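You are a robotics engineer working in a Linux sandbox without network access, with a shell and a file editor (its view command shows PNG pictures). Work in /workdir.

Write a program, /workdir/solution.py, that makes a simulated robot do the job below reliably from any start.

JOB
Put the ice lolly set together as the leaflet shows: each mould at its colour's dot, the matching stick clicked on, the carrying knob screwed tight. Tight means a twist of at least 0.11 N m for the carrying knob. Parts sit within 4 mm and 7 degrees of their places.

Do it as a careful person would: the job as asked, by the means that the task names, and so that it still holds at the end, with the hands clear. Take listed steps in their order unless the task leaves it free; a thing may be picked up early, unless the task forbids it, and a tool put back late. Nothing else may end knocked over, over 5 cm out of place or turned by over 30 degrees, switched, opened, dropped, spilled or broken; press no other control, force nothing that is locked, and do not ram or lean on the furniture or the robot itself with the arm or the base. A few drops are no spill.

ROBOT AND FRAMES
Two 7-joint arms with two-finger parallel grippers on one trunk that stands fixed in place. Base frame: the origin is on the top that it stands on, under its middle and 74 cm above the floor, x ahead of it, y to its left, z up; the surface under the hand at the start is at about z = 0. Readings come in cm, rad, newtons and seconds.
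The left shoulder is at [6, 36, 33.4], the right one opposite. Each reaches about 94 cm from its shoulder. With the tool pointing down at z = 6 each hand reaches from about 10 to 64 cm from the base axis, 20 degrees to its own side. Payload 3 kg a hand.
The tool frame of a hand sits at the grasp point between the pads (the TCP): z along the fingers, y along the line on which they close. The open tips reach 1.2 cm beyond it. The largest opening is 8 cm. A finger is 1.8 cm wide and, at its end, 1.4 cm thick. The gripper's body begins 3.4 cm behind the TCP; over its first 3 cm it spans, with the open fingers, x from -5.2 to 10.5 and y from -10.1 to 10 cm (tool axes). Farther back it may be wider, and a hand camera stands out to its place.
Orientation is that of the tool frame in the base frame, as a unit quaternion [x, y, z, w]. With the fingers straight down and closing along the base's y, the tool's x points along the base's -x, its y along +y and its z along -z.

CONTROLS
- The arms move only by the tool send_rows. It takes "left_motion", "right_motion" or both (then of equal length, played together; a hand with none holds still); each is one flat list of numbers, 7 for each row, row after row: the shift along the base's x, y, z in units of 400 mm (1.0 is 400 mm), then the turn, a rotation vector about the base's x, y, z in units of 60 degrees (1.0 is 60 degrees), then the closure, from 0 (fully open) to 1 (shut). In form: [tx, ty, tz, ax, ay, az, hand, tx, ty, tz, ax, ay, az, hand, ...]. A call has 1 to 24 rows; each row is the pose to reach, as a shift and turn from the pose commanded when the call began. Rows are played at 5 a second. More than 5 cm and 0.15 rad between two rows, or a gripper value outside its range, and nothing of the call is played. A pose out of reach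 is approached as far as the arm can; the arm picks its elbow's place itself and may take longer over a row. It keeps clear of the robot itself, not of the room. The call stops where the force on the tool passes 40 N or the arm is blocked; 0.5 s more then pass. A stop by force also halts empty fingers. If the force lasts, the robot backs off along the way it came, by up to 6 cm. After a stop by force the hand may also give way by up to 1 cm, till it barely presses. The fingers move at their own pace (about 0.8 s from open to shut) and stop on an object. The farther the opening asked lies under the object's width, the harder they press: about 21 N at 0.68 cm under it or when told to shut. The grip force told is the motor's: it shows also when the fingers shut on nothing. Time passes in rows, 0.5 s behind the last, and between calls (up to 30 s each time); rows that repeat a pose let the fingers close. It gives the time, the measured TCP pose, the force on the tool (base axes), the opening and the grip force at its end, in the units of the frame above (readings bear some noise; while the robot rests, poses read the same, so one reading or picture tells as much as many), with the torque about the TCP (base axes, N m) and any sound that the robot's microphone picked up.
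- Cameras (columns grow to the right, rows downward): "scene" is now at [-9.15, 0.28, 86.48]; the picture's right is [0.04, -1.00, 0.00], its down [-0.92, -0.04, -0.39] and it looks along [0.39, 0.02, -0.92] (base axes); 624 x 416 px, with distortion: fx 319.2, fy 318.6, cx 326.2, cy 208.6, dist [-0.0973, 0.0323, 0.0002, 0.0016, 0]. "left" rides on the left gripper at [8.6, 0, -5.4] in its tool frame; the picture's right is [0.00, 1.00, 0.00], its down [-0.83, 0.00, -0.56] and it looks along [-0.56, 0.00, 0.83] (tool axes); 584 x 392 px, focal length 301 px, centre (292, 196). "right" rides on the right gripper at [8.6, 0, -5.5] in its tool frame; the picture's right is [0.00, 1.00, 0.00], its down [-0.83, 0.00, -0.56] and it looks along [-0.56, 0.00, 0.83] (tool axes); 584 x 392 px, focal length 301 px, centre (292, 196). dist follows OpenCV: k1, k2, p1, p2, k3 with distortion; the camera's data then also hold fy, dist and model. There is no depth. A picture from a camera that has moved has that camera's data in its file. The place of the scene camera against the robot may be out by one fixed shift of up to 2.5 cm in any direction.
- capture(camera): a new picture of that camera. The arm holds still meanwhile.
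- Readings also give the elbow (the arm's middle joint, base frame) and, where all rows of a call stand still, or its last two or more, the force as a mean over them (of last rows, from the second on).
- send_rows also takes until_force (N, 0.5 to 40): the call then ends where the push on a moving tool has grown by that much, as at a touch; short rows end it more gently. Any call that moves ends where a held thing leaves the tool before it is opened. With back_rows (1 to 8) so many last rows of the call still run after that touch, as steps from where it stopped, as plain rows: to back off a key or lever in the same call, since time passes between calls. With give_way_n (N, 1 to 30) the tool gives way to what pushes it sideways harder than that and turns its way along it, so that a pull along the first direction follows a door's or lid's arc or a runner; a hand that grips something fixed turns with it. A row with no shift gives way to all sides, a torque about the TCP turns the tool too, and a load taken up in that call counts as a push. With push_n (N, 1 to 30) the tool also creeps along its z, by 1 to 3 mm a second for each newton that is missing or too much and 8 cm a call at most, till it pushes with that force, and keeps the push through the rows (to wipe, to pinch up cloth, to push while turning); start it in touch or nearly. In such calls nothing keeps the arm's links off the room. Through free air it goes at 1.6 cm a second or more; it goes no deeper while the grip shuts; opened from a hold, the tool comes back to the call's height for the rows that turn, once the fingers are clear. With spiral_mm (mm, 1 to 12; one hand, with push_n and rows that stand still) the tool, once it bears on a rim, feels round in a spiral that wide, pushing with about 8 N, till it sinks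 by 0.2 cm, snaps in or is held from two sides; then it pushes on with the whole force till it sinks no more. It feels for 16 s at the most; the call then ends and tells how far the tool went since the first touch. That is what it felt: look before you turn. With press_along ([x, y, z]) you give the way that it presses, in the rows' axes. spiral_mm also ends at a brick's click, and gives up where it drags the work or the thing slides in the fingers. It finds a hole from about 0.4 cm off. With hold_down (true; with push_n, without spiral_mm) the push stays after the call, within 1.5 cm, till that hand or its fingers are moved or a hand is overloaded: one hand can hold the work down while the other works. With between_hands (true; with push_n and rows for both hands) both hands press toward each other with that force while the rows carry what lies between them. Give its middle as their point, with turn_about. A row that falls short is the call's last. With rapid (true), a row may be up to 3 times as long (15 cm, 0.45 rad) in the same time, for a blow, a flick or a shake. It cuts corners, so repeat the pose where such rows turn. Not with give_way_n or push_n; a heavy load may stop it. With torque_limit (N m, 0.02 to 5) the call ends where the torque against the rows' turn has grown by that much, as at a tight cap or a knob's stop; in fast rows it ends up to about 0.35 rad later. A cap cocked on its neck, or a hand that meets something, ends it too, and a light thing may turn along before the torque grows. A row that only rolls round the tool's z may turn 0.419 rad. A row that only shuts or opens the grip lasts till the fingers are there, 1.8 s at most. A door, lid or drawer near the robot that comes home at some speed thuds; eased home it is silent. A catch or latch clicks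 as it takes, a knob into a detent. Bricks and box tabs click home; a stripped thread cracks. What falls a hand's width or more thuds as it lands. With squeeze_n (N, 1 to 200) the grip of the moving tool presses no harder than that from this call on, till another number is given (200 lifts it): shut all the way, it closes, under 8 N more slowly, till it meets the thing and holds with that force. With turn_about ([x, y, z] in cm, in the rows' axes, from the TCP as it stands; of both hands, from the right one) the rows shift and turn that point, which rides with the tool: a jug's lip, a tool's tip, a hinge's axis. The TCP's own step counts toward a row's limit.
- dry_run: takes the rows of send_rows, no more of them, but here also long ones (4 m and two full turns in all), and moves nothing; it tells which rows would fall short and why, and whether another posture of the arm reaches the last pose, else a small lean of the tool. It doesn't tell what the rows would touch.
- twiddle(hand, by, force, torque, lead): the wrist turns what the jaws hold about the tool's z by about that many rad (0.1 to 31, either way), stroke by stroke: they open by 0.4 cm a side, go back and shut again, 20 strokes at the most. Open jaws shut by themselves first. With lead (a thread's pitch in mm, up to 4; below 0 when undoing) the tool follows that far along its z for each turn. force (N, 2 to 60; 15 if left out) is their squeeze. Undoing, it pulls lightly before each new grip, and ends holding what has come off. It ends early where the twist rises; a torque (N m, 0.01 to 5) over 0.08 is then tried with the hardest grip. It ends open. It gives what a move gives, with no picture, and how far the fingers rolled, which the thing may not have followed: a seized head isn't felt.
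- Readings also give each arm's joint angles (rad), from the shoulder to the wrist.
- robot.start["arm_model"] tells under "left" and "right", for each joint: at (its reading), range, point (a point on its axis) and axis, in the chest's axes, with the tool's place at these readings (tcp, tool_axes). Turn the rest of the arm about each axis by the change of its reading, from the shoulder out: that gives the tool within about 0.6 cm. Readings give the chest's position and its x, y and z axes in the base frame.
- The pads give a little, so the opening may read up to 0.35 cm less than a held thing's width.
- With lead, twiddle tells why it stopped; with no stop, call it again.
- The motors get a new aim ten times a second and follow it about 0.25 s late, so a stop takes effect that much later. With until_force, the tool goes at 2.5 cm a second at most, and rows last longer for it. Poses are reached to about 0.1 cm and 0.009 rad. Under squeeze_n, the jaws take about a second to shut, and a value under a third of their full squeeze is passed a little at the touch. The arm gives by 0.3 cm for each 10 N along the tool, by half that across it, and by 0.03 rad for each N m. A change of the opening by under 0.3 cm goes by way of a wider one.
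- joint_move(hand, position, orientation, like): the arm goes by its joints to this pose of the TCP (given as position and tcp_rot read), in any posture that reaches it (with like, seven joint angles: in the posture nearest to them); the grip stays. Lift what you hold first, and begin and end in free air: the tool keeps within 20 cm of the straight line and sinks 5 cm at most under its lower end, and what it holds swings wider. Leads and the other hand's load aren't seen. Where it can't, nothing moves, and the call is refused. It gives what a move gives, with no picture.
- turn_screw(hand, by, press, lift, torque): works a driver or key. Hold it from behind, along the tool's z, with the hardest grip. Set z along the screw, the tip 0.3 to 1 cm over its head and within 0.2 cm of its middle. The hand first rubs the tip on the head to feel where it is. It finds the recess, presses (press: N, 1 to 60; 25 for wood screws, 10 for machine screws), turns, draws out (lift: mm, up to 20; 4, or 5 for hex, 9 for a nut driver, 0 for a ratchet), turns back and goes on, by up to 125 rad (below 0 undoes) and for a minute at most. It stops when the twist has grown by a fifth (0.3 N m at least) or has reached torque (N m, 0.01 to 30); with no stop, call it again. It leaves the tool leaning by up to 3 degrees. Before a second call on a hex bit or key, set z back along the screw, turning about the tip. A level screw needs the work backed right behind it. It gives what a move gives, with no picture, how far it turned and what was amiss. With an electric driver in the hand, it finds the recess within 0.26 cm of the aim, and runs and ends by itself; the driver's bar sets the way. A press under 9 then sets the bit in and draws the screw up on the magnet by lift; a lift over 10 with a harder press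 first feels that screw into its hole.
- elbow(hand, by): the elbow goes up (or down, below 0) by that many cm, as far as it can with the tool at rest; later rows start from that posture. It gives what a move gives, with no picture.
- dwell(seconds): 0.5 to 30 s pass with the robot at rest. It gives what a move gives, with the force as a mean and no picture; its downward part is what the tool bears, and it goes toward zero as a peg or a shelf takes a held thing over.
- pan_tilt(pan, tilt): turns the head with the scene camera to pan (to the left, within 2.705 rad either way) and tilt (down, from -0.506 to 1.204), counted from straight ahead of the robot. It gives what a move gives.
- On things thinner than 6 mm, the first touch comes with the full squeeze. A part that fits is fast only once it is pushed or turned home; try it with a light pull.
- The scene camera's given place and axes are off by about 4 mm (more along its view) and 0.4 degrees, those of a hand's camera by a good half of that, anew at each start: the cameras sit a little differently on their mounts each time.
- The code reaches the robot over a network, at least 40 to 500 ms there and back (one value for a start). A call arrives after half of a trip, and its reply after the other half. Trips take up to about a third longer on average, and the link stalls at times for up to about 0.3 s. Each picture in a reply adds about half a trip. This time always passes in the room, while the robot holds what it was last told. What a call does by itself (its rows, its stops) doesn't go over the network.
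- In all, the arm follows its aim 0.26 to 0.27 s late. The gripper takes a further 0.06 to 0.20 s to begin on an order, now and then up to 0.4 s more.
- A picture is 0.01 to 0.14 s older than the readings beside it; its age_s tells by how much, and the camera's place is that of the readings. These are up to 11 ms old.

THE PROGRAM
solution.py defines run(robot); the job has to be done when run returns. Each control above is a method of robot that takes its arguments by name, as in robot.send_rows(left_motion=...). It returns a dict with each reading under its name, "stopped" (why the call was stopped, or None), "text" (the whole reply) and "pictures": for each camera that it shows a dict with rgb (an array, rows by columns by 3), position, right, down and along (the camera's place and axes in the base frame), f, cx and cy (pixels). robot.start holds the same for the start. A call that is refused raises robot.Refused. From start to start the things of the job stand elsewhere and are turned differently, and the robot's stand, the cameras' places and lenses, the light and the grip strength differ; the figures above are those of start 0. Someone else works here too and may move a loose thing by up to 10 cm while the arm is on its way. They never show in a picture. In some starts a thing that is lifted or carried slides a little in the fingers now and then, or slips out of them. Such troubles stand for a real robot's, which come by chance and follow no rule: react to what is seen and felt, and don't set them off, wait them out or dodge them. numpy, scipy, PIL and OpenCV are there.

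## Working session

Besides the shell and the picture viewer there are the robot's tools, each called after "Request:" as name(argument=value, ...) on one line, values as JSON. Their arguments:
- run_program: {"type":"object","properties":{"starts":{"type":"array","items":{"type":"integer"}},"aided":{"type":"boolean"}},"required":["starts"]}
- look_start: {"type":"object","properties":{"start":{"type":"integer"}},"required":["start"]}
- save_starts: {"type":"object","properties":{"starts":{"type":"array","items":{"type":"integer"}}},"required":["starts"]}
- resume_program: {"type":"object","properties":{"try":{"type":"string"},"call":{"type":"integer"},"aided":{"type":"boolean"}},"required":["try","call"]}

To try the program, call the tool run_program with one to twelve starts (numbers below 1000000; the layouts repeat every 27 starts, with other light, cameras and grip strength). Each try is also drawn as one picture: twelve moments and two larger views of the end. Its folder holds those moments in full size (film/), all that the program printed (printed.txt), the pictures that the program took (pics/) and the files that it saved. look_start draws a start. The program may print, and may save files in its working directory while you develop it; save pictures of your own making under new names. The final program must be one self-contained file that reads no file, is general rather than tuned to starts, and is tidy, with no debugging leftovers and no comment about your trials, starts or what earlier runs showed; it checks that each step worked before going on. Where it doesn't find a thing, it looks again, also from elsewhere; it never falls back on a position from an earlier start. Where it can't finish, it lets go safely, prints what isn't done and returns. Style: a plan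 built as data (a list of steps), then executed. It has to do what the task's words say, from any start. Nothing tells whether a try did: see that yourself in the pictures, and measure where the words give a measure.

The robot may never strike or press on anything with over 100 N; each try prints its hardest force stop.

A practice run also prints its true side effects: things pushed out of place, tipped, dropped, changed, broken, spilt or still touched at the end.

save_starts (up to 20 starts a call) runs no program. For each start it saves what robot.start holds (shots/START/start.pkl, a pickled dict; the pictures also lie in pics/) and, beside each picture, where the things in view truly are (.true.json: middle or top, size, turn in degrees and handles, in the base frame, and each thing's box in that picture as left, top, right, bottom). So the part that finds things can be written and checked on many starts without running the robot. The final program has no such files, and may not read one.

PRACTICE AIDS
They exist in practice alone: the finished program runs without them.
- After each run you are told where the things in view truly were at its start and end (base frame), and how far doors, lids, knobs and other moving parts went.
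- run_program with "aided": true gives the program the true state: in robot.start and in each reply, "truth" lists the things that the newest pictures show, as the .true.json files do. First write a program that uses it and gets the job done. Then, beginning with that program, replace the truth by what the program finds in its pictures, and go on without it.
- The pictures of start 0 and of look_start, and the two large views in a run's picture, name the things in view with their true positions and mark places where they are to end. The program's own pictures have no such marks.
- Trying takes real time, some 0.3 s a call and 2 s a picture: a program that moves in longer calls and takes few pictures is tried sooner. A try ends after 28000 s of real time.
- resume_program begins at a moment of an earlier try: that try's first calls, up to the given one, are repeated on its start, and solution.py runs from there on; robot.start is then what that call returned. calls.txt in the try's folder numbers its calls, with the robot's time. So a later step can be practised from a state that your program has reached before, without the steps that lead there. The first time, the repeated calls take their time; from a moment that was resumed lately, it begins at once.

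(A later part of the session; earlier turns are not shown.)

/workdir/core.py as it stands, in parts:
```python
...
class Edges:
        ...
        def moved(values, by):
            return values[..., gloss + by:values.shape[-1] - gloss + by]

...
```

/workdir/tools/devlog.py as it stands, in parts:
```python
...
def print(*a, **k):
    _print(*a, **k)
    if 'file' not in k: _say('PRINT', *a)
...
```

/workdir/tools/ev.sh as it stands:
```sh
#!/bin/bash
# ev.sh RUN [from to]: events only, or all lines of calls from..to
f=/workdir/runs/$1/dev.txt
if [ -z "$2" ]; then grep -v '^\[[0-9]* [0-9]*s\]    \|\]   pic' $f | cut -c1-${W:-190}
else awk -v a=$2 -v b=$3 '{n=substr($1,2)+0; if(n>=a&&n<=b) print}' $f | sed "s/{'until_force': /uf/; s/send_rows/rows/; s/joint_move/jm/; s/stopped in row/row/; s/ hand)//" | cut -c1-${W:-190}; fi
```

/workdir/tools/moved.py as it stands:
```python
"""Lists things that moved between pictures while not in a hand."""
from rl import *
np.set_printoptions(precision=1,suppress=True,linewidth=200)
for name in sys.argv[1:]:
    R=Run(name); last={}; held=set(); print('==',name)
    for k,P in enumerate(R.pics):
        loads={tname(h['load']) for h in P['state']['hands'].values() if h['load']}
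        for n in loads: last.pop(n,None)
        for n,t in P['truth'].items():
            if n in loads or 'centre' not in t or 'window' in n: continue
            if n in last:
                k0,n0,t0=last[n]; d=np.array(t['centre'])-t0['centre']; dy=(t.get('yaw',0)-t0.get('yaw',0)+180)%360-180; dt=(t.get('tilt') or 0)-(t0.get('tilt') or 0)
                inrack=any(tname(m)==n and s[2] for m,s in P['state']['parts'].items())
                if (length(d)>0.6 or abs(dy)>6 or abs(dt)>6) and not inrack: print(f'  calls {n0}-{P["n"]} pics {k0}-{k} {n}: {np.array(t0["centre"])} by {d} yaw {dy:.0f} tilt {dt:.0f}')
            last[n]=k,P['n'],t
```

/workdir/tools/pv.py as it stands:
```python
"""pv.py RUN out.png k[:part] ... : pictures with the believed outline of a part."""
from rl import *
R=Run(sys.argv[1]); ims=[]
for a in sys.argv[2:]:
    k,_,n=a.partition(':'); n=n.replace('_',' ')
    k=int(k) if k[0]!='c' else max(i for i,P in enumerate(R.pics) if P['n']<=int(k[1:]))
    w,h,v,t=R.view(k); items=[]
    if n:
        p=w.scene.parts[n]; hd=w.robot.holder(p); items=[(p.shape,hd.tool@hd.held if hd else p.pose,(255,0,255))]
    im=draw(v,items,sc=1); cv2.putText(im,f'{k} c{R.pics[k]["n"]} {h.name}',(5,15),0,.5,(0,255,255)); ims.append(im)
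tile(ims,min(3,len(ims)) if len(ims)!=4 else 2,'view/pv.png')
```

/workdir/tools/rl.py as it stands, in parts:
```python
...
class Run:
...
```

```bash
cd /workdir && tools/ev.sh 021_start4 | sed -n '/pick knob/,$p' | grep -v survey | cut -c1-170; tools/ev.sh 021_start6 | sed -n '/pick knob/,$p' | grep -v survey| cut -c1-170;  for s in 15 24 3; do tools/ev.sh 021_start$s | sed -n '/pick knob/,$p' | cut -c1-170; done
```

```text
[322 603s] pick knob right z4.4 w3.1 p15 s0.0 k15 q[ 0.73  1.22  1.01  1.08 -0.6   1.33 -0.95] (16.5s)
[328 628s] refit knob 0.44 moved [ 0.05  0.06 -0.05 -0.    0.    0.03] ERR [ 0.08 -0.03 -0.06] tilt 0/0 yaw 77 (0.1s)
[328 628s] PRINT Trying to start the carrying knob on its stud: the knob is not where it was.
[358 685s] pick knob right z4.4 w3.1 p15 s0.0 k15 q[ 0.69  1.04  0.86  1.35 -0.45  1.03 -2.15] (5.6s)
[362 698s] refit knob 0.22 moved [-0.17 -0.02 -0.03  0.    0.    0.01] ERR [-0.14 -0.17 -0.05] tilt 0/0 yaw 75 (0.1s)
[362 698s] PRINT Trying to start the carrying knob on its stud: the knob is not where it was.
[392 754s] pick knob right z4.4 w3.1 p15 s0.0 k15 q[ 0.68  1.07  0.89  1.32 -0.45  1.06  0.93] (8.1s)
[396 769s] refit knob 0.89 moved [-0.01  0.08 -0.   -0.    0.    0.21] ERR [ 0.02  0.01 -0.08] tilt 0/0 yaw -79 (0.1s)
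[403 781s] inspect knob 0.58 held [-2.68  0.    3.39] z[ 0.63 -0.   -0.78] ERR [0.51 1.88 0.37] tilt 27/0 yaw -83 (1.4s)
[403 781s] passing z-2.3 w1.2 p105 s0.0 k0 (5.5s)
[409 797s] inspect knob 0.32 held [-2.68  0.    3.39] z[ 0.63 -0.   -0.78] ERR [-0.14  0.12 -1.45] tilt 87/108 yaw -8 (2.7s)
[415 812s] PRINT Trying to start the carrying knob on its stud: it is not in the fingers as it should be.
[448 877s] refit knob 0.96 moved [-0.    0.01  0.01  0.    0.01  0.  ] ERR [ 0.   -0.05  0.13] tilt 83/84 yaw -15 (0.1s)
[450 881s] refit knob 0.97 moved [-0.01 -0.06 -0.08 -0.    0.   -0.  ] ERR [-0.   -0.12  0.03] tilt 84/84 yaw -15 (0.1s)
[450 881s] pick knob right z0.3 w1.2 p90 s0.5 k0 q[ 1.09  0.77  0.08  1.57  0.07  0.82 -1.8 ] (6.4s)
[456 897s] refit knob 0.93 moved [ 0.02 -0.04  0.05  0.02 -0.04 -0.01] ERR [ 0.02 -0.11  0.17] tilt 86/84 yaw -15 (0.1s)
[463 907s] inspect knob 0.74 held [0.27 0.02 0.59] z[-1.   -0.01 -0.01] ERR [-0.02  0.01  0.09] tilt 86/84 yaw -13 (1.1s)
[463 907s] passing z4.4 w3.1 p0 s0.0 k0 (4.8s)
[469 928s] inspect knob 0.27 held [0.27 0.02 0.59] z[-1.   -0.01 -0.01] ERR [-0.08  0.05  0.02] tilt 68/66 yaw -51 (2.3s)
[475 948s] PRINT Trying to start the carrying knob on its stud: it is not in the fingers as it should be.
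[508 1015s] refit knob 0.97 moved [-0.01 -0.01 -0.03 -0.   -0.01  0.  ] ERR [-0.04  0.05  0.06] tilt 84/84 yaw -15 (0.1s)
[512 1023s] refit knob 0.89 moved [-0.01  0.02 -0.04 -0.    0.    0.  ] ERR [-0.04  0.08  0.01] tilt 84/84 yaw -15 (0.1s)
[512 1023s] pick knob right z0.3 w1.2 p90 s0.9 k15 q[ 1.18  0.87  0.05  1.37 -0.21  0.91  1.52] (6.6s)
[515 1034s] refit knob 0.83 moved [ 0.31 -0.02 -0.03  0.02  0.04 -0.01] ERR [0.27 0.04 0.02] tilt 87/84 yaw -15 (0.1s)
[522 1045s] inspect knob 0.76 held [ 0.25  0.02 -0.04] z[-0.99 -0.   -0.17] ERR [ 0.29 -0.01  0.84] tilt 76/85 yaw -15 (0.2s)
[522 1045s] passing z4.4 w3.1 p0 s0.0 k0 (6.7s)
[524 1053s] REFUSED joint_move it found no way there; nothing moved right [ 0.28  0.12  0.15  2.21  0.48  1.77 -2.35] from [array([ 0.01, -0.6 , -0.01,  1.9 , -0.01,  1.6
[531 1066s] inspect knob 0.44 held [ 0.25  0.02 -0.04] z[-0.99 -0.   -0.17] ERR [0.49 0.03 0.64] tilt 28/34 yaw -78 (2.9s)
[537 1087s] PRINT Trying to start the carrying knob on its stud: it is not in the fingers as it should be.
[539 1092s] PRINT Not done: start the carrying knob on its stud; screw the carrying knob tight.
[341 642s] pick knob right z4.4 w3.1 p15 s0.0 k0 q[ 1.02  0.37  0.31  2.22  0.01  0.34 -0.47] (16.0s)
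[346 667s] refit knob 0.72 moved [ 0.01 -0.17  0.01  0.    0.   -0.02] ERR [ 0.08 -0.15 -0.07] tilt 0/0 yaw 44 (0.1s)
[353 678s] inspect knob 0.65 held [ 1.47 -0.04  4.24] z[-0.18  0.01 -0.98] ERR [ 0.03 -0.35 -0.06] tilt 4/1 yaw 44 (1.6s)
[356 685s] inspect knob 0.42 held [ 1.47 -0.04  4.24] z[-0.18  0.01 -0.98] ERR [ 0.29  0.31 -0.03] tilt 0/4 yaw 44 (0.1s)
[356 685s] find_seat [ 28.15 -10.18  11.  ] ERR [0.05 0.02 0.  ] tilt 0/0 yaw -0 (0.1s)
[399 751s] PRINT Trying to start the carrying knob on its stud: it did not go into its seat.
[402 759s] inspect knob 0.75 held [ 0.9  -0.07  4.41] z[-0.28  0.01 -0.96] ERR [ 0.17 -0.09 -0.11] tilt 16/14 yaw 44 (0.2s)
[405 767s] inspect knob 0.44 held [ 0.9  -0.07  4.41] z[-0.28  0.01 -0.96] ERR [-0.15 -0.13 -0.07] tilt 0/2 yaw 44 (0.1s)
[405 767s] find_seat [ 28.16 -10.21  11.  ] ERR [ 0.06 -0.01  0.  ] tilt 0/0 yaw -0 (0.1s)
[416 786s] sits_right knob True off [0. 0. 0.] ERR [-0.24 -0.01  0.  ] tilt 0/0 yaw 90 (0.1s)
[527 966s] PRINT Trying to screw the carrying knob tight: the knob is not where it was.
[653 1136s] PRINT Not done: click the yellow stick on.
[309 700s] pick knob right z4.4 w3.1 p0 s0.0 k0 q[ 0.7   0.84  0.75  1.54 -0.63  1.03 -2.1 ] (12.1s)
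[315 724s] refit knob 0.85 moved [-0.04  0.07 -0.13  0.   -0.    0.04] ERR [ 0.04 -0.02 -0.1 ] tilt 0/0 yaw 16 (0.1s)
[322 738s] inspect knob 0.74 held [0.08 0.02 3.92] z[-0.  0. -1.] ERR [0.14 0.03 0.38] tilt 0/0 yaw 16 (1.6s)
[325 745s] inspect knob 0.59 held [0.08 0.02 3.92] z[-0.  0. -1.] ERR [0.13 0.14 0.34] tilt 0/0 yaw 16 (0.1s)
[325 745s] find_seat [24.82  0.41 11.  ] ERR [0.02 0.01 0.  ] tilt 0/0 yaw -0 (0.1s)
[336 767s] sits_right knob True off [0. 0. 0.] ERR [0.12 0.11 0.  ] tilt 0/0 yaw 63 (0.1s)
[440 978s] PRINT The lolly set is put together.
[408 845s] pick knob right z4.4 w3.1 p15 s0.0 k0 q[ 0.71  0.58  0.61  1.96 -0.24  0.53 -0.69] (13.2s)
[413 867s] refit knob 0.64 moved [-0.02 -0.11 -0.06  0.    0.   -0.1 ] ERR [ 0.03 -0.01 -0.06] tilt 0/0 yaw -73 (0.1s)
[420 880s] inspect knob 0.66 held [ 1.28 -0.05  3.86] z[-0.24  0.01 -0.97] ERR [ 0.06 -0.2   0.19] tilt 0/0 yaw -73 (1.3s)
[423 887s] inspect knob 0.35 held [ 1.28 -0.05  3.86] z[-0.24  0.01 -0.97] ERR [-0.25 -0.03  0.26] tilt 0/1 yaw -72 (0.1s)
[423 887s] find_seat [34.99 -4.95 11.  ] ERR [-0.01  0.05  0.  ] tilt 0/0 yaw 0 (0.1s)
[434 907s] sits_right knob True off [0. 0. 0.] ERR [-0.21  0.05  0.  ] tilt 0/0 yaw -37 (0.1s)
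[497 1043s] PRINT The lolly set is put together.
[298 566s] pick knob right z4.4 w3.1 p0 s0.0 k0 q[ 1.36  0.35 -0.05  2.12  0.02  0.67 -2.67] (17.4s)
[302 588s] refit knob 0.87 moved [ 0.    0.05 -0.16 -0.    0.   -0.01] ERR [ 0.12  0.05 -0.1 ] tilt 0/0 yaw -44 (0.1s)
[309 600s] inspect knob 0.75 held [-0.21 -0.03  4.45] z[-0.03  0.01 -1.  ] ERR [-0.1  -0.1  -0.13] tilt 1/0 yaw -44 (1.8s)
[312 604s] inspect knob 0.45 held [-0.21 -0.03  4.45] z[-0.03  0.01 -1.  ] ERR [-0.16  0.07 -0.11] tilt 0/1 yaw -44 (0.1s)
[312 604s] find_seat [32.76  0.35 11.  ] ERR [ 0.06 -0.05 -0.  ] tilt 0/0 yaw -0 (0.1s)
[325 626s] sits_right knob True off [0. 0. 0.] ERR [ 0.06  0.05 -0.  ] tilt 0/0 yaw 2 (0.1s)
[415 780s] PRINT Not done: click the orange stick on.
```

```bash
cd /workdir && ./py tools/pv.py 021_start4 c328:knob c362:knob c468:knob c469:knob c530:knob c531:knob; cp view/pv.png view/a.png;  ./py tools/pv.py 021_start6 c353:knob c356:knob c405:knob; cp view/pv.png view/b.png; ./py tools/pv.py 021_start15 c322:knob c325:knob c336:knob;  python3 -c "
import cv2,numpy as np
cv2.imwrite('view/pv.png',np.vstack([cv2.imread('view/'+n+'.png') for n in ('a','b','pv')]))"; tools/ev.sh 021_start6 417 527 | grep -v "o 4.5[0-9] F.*  $" | cut -c1-130 | head -70
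```

```text
[418 791s]    jm right [ 43.23 -36.01  64.45] o 4.46 F [0.1, -0.6, 0.3] Tz 0.01     
[420 794s]   pic 76 left
[423 800s]    rows left [ 28.38 -10.2   15.59] o 3.07 F [0.5, -0.7, -0.1] Tz 0.0     
[424 801s]    rows left [ 28.39 -10.21  15.59] o 3.07 F [-3.5, 2.7, 7.5] Tz 0.0     
[425 805s]    rows left [ 28.46 -10.23  15.48] o 3.07 F [-0.2, 0.6, 9.1] Tz -0.03 {'torque_limit': 0.2}    
[429 812s]    rows left [ 28.37 -10.25  15.37] o 3.06 F [0.8, 0.9, 0.3] Tz -0.03     
[430 813s]    rows left [ 28.43 -10.31  15.34] o 3.06 F [-2.1, 5.2, 7.1] Tz 0.0     
[431 817s]    rows left [ 28.5  -10.29  15.22] o 3.06 F [-1.9, -0.9, 4.3] Tz -0.03 {'torque_limit': 0.2}    
[435 825s]    rows left [ 28.48 -10.24  15.37] o 3.03 F [-0.3, -1.4, 4.9] Tz 0.02     
[436 826s]    rows left [ 28.49 -10.25  15.36] o 3.03 F [-1.3, -0.8, 9.4] Tz 0.0     
[437 830s]    rows left [ 28.47 -10.25  15.25] o 3.03 F [-2.3, 3.7, 12.3] Tz -0.03 {'torque_limit': 0.2}    
[441 837s]    rows left [ 28.42 -10.24  15.32] o 3.05 F [-0.3, -0.1, 0.5] Tz 0.01     
[442 838s]    rows left [ 28.42 -10.24  15.32] o 3.05 F [-1.6, -1.8, 6.6] Tz 0.02     
[443 842s]    rows left [ 28.49 -10.29  15.22] o 3.05 F [-2.8, 1.4, 12.3] Tz -0.03 {'torque_limit': 0.2}    
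[447 850s]    rows left [ 28.55 -10.23  15.15] o 3.08 F [-0.2, 0.7, 0.2] Tz -0.02     
[448 851s]    rows left [ 28.54 -10.23  15.15] o 3.08 F [0.8, 2.2, 7.0] Tz 0.01     
[449 855s]    rows left [ 28.44 -10.17  15.05] o 3.08 F [-1.9, 3.9, 10.4] Tz 0.01 {'torque_limit': 0.2}    
[453 862s]    rows left [ 28.39 -10.28  15.03] o 3.04 F [-1.2, 0.7, -1.2] Tz -0.01     
[454 864s]    rows left [ 28.39 -10.28  15.03] o 3.04 F [-0.5, 2.9, 6.7] Tz 0.0     
[455 868s]    rows left [ 28.5  -10.31  14.93] o 3.04 F [-2.2, -2.3, 6.9] Tz -0.01 {'torque_limit': 0.2}    
[459 876s]    rows left [ 28.43 -10.23  14.96] o 3.05 F [-0.5, -0.5, 0.4] Tz 0.03     
[460 877s]    rows left [ 28.43 -10.25  14.96] o 3.05 F [-1.7, 2.3, 7.5] Tz 0.03     
[461 881s]    rows left [ 28.48 -10.28  14.88] o 3.05 F [-2.7, 2.2, 10.4] Tz -0.06 {'torque_limit': 0.2}    
[465 888s]    rows left [ 28.37 -10.15  14.9 ] o 3.07 F [-0.3, -0.5, 2.4] Tz 0.01     
[466 889s]    rows left [ 28.36 -10.16  14.86] o 3.07 F [-0.6, 0.4, 5.4] Tz -0.01     
[467 893s]    rows left [ 28.46 -10.19  14.72] o 3.07 F [-0.6, 0.0, 0.7] Tz 0.13 {'torque_limit': 0.2} row 15 (left: the torque gr
[468 894s]    rows left [ 28.46 -10.2   14.71] o 3.07 F [-1.2, 0.3, 2.9] Tz 0.15     
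[472 901s]    rows left [ 28.53 -10.24  15.02] o 3.04 F [0.4, 1.9, 1.9] Tz 0.01     
[473 902s]    rows left [ 28.57 -10.19  14.99] o 3.04 F [-1.9, 4.7, 7.1] Tz -0.02     
[474 903s]    rows left [ 28.55 -10.22  14.94] o 3.06 F [0.4, 0.4, 0.0] Tz 0.14 {'torque_limit': 0.2} row 2 (left: the torque grew
[475 904s]    rows left [ 28.56 -10.22  14.93] o 3.06 F [-1.6, -0.8, 4.6] Tz 0.18     
[479 909s]    rows left [ 28.45 -10.2   14.83] o 3.04 F [0.2, -0.1, 0.4] Tz -0.01     
[480 910s]    rows left [ 28.45 -10.22  14.83] o 3.04 F [-0.7, 2.0, 7.5] Tz 0.03     
[481 911s]    rows left [ 28.44 -10.21  14.79] o 3.04 F [0.2, 0.6, 0.8] Tz 0.04 {'torque_limit': 0.2} row 2 (left: the torque grew
[482 913s]    rows left [ 28.44 -10.17  14.79] o 3.04 F [-1.6, -1.5, 2.0] Tz 0.15     
[486 917s]    rows left [ 28.42 -10.18  14.87] o 3.07 F [-0.6, 1.6, 0.4] Tz -0.03     
[487 918s]    rows left [ 28.43 -10.18  14.87] o 3.07 F [-2.0, 3.2, 7.9] Tz -0.01     
[488 920s]    rows left [ 28.5  -10.22  14.84] o 3.07 F [-0.3, -2.1, 0.0] Tz 0.12 {'torque_limit': 0.2} row 2 (left: the torque gr
[489 921s]    rows left [ 28.43 -10.18  14.83] o 3.07 F [-0.3, -0.8, 4.3] Tz 0.16     
[493 926s]    rows left [ 28.41 -10.15  14.85] o 3.03 F [0.3, 0.2, 0.5] Tz 0.03     
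[494 926s]    rows left [ 28.41 -10.15  14.85] o 3.03 F [-2.2, -1.8, 4.3] Tz -0.02     
[495 927s]    rows left [ 28.51 -10.09  14.82] o 3.03 F [1.2, 1.4, 1.3] Tz 0.07 {'torque_limit': 0.2} row 2 (left: the torque grew
[496 929s]    rows left [ 28.5  -10.2   14.81] o 3.03 F [2.4, -0.3, 2.6] Tz 0.19     
[500 933s]    rows left [ 28.38 -10.24  14.92] o 3.04 F [0.2, 1.0, 0.3] Tz 0.02     
[501 934s]    rows left [ 28.39 -10.25  14.91] o 3.04 F [-3.6, 3.0, 6.7] Tz 0.02     
[502 935s]    rows left [ 28.37 -10.2   14.85] o 3.03 F [0.1, 0.3, -0.6] Tz 0.17 {'torque_limit': 0.2} row 2 (left: the torque gre
[503 937s]    rows left [ 28.37 -10.21  14.85] o 3.03 F [-2.2, 2.2, 5.0] Tz 0.15     
[507 942s]    rows left [ 28.55 -10.2   14.92] o 3.08 F [-0.7, 2.5, 0.3] Tz 0.01     
[508 943s]    rows left [ 28.55 -10.23  14.92] o 3.08 F [-0.7, 6.9, 7.8] Tz -0.03     
[509 944s]    rows left [ 28.5  -10.29  14.85] o 3.08 F [-2.2, 0.2, 1.0] Tz 0.14 {'torque_limit': 0.2} row 2 (left: the torque gre
[510 946s]    rows left [ 28.5  -10.33  14.85] o 3.08 F [-2.1, 4.2, 5.2] Tz 0.18     
[514 950s]    rows left [ 28.5  -10.28  14.85] o 3.04 F [0.7, -1.6, 0.4] Tz 0.01     
[515 951s]    rows left [ 28.49 -10.31  14.83] o 3.04 F [-1.0, 1.5, 6.6] Tz 0.0     
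[516 952s]    rows left [ 28.5  -10.24  14.8 ] o 3.06 F [0.4, 1.0, 0.1] Tz 0.04 {'torque_limit': 0.2} row 2 (left: the torque grew
[517 954s]    rows left [ 28.51 -10.28  14.79] o 3.06 F [-0.2, 2.1, 4.2] Tz 0.19     
[521 958s]    rows left [ 28.47 -10.19  14.69] o 3.04 F [1.2, 0.7, -0.1] Tz -0.01     
[522 959s]    rows left [ 28.47 -10.19  14.69] o 3.04 F [0.1, 2.1, 5.7] Tz -0.02     
[523 960s]    rows left [ 28.46 -10.19  14.69] o 3.09 F [-1.3, -0.3, -1.1] Tz 0.06 {'torque_limit': 0.2} row 2 (left: the torque g
[524 962s]    rows left [ 28.47 -10.23  14.7 ] o 3.09 F [-1.4, 3.0, 4.3] Tz 0.19     
[527 966s] PRINT Trying to screw the carrying knob tight: the knob is not where it was.
```

View /workdir/view/pv.png

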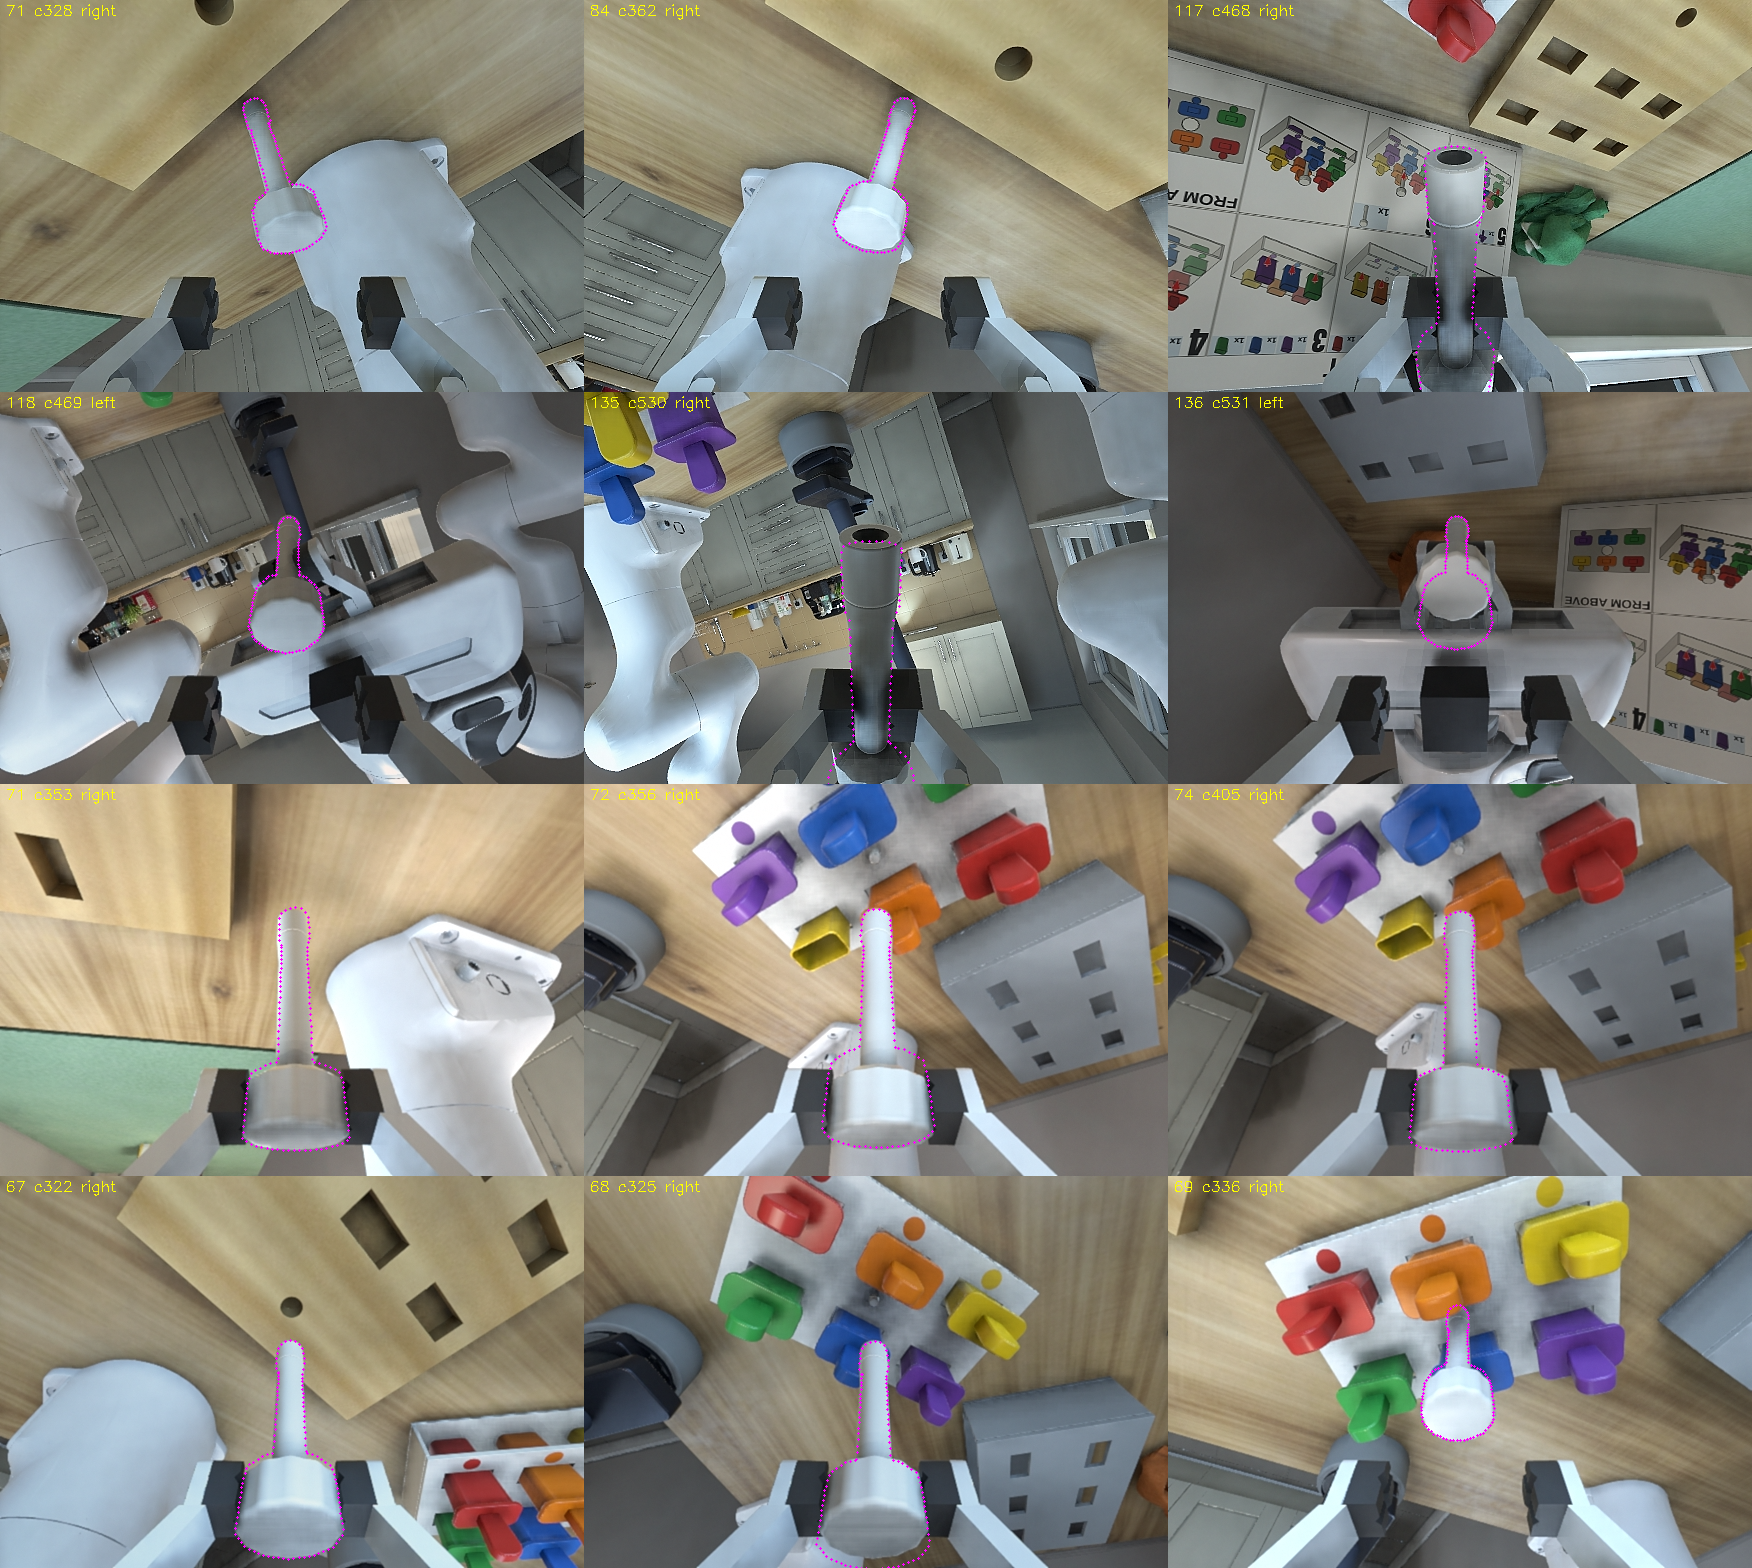

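```bash
cd /workdir
cat > /tmp/t.py <<'EOF'
from rl import *
R=Run('021_start6'); print([ (P['n'],P['truth']['lolly rack']['yaw']) for P in R.pics[74:] if 'lolly rack' in P['truth']]); print(R.pics[38]['truth']['yellow lolly stick'])
EOF
./py /tmp/t.py; cat tools/testplan.py; ls shots/1/pics
```

```text
[(405, 170.0), (416, 170.0), (420, 170.0), (530, 176.0), (532, 176.0), (534, 176.0), (536, 176.0), (539, 176.0), (541, 176.0), (543, 176.0), (545, 176.0), (548, 176.0), (550, 176.0), (553, 176.0), (555, 176.0), (559, 176.0)]
{'name': 'yellow lolly stick', 'centre': [43.1, -39.7, 2.6], 'size': [5.4, 3.2, 9.4], 'yaw': -44.0, 'tilt': 106, 'foot_top_z': [-1.2, 6.4]}
from dev import *
from multiprocessing import Pool
class Link:
    def __init__(s,d): s.start=d
def setup(f):
    s=int(re.search(r'start(\d+)',f).group(1)); d=pickle.load(open(f'/workdir/shots/{s%27}/start.pkl','rb'))
    F=pickle.load(open(f[:-7]+'found.pkl','rb')); sc=Scene(d); sc.unseen=Boxes()
    sc.rack.pose,sc.leaflet.pose,sc.stand.pose=F['rack'],F['leaf'],F['stand']; sc.heaps=Boxes(*F['heaps']); sc.back,sc.right,sc.left=F['table']
    for n,p in sc.parts.items(): p.pose,p.match=F['res'][n]
    R=Robot(Link(d),sc)
    for h in R.hands: h.q=RESTING.copy(); h.tool=h.arm.tool(h.q)
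    return s,sc,R,Planner(R)
def desc(g,sh):
    b=grips_of(sh)[g.number]; return f"z{b.tool[2,3]:.1f}w{g.width}p{np.degrees(np.arccos(-b.tool[2,2].clip(-1,1))):.0f}"+(f"s{g.short}" if g.short else '')+(f"k{np.degrees(apart(b.tool,g.tool)[1]):.0f}" if g.cost>b.cost else '')
def one(f):
    s,sc,R,P=setup(f); out=[]; t0=time.time()
    for n in [f'{c} {k}' for k in ('mould','stick') for c in ('yellow','orange','red','purple','blue','green')]+['knob']:
        p=sc.parts[n]; t=time.time(); o=f'{n[:3]}{n.split()[-1][0]} t{np.degrees(np.arccos(p.pose[2,2])):.0f}: '
        try:
            h,g,q,w=P.pick(p); o+=h.name[0]+desc(g,p.shape)+(f' out{w[0].round(0)}' if length(w[0])>1 else '')
            p.pose=None; h.load,h.held,h.opening=p,inverse(grips_of(p.shape).tool[g.number]),g.width; k=0
            for k in range(3):
                c,q,seat=P.settings(h,p,grips_of(p.shape).tool[g.number][None],[g.opening])
                if c[0]<np.inf: break
                g,qa,Ta,qb,Tb=P.passing(h,g.opening); h.load=None; h=R.other(h); h.load,h.held,h.opening=p,inverse(grips_of(p.shape).tool[g.number]),g.width; o+=' > '+h.name[0]+desc(g,p.shape)
            o+=f' set{c[0]:.1f}'; odd=k or c[0]>1.5 or g.cost>0.7
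        except Trouble as e: o+=' TROUBLE '+str(e); odd=1
        for h in R.hands: h.load=None
        p.pose=sc.rack.pose@p.seat
        if odd: out.append('\n   '+o+f' {time.time()-t:.0f}s')
    return f'start {s} {time.time()-t0:.0f}s'+''.join(out)
if __name__=='__main__':
    print([len(grips_of(s)) for s in (MOULD,STICK,KNOB)])
    fs=[f for f in FILES if not any(a.isdigit() for a in sys.argv) or re.search(r'start(\d+)',f).group(1) in sys.argv]
    for o in Pool(2).imap(one,fs): print(o,flush=True)
000_left.json
000_left.png
000_left.true.json
000_right.json
000_right.png
000_right.true.json
000_scene.json
000_scene.png
000_scene.true.json
```

```bash
cd /workdir && wc -l src/*.py
```

```text
    12 src/00_head.py
   177 src/10_geometry.py
   147 src/20_arm.py
   132 src/30_space.py
   107 src/40_things.py
   251 src/45_vision.py
   272 src/50_finding.py
    70 src/55_scene.py
   168 src/60_robot.py
   227 src/65_planning.py
   197 src/70_looking.py
   255 src/80_handling.py
    45 src/90_plan.py
  2060 total
```

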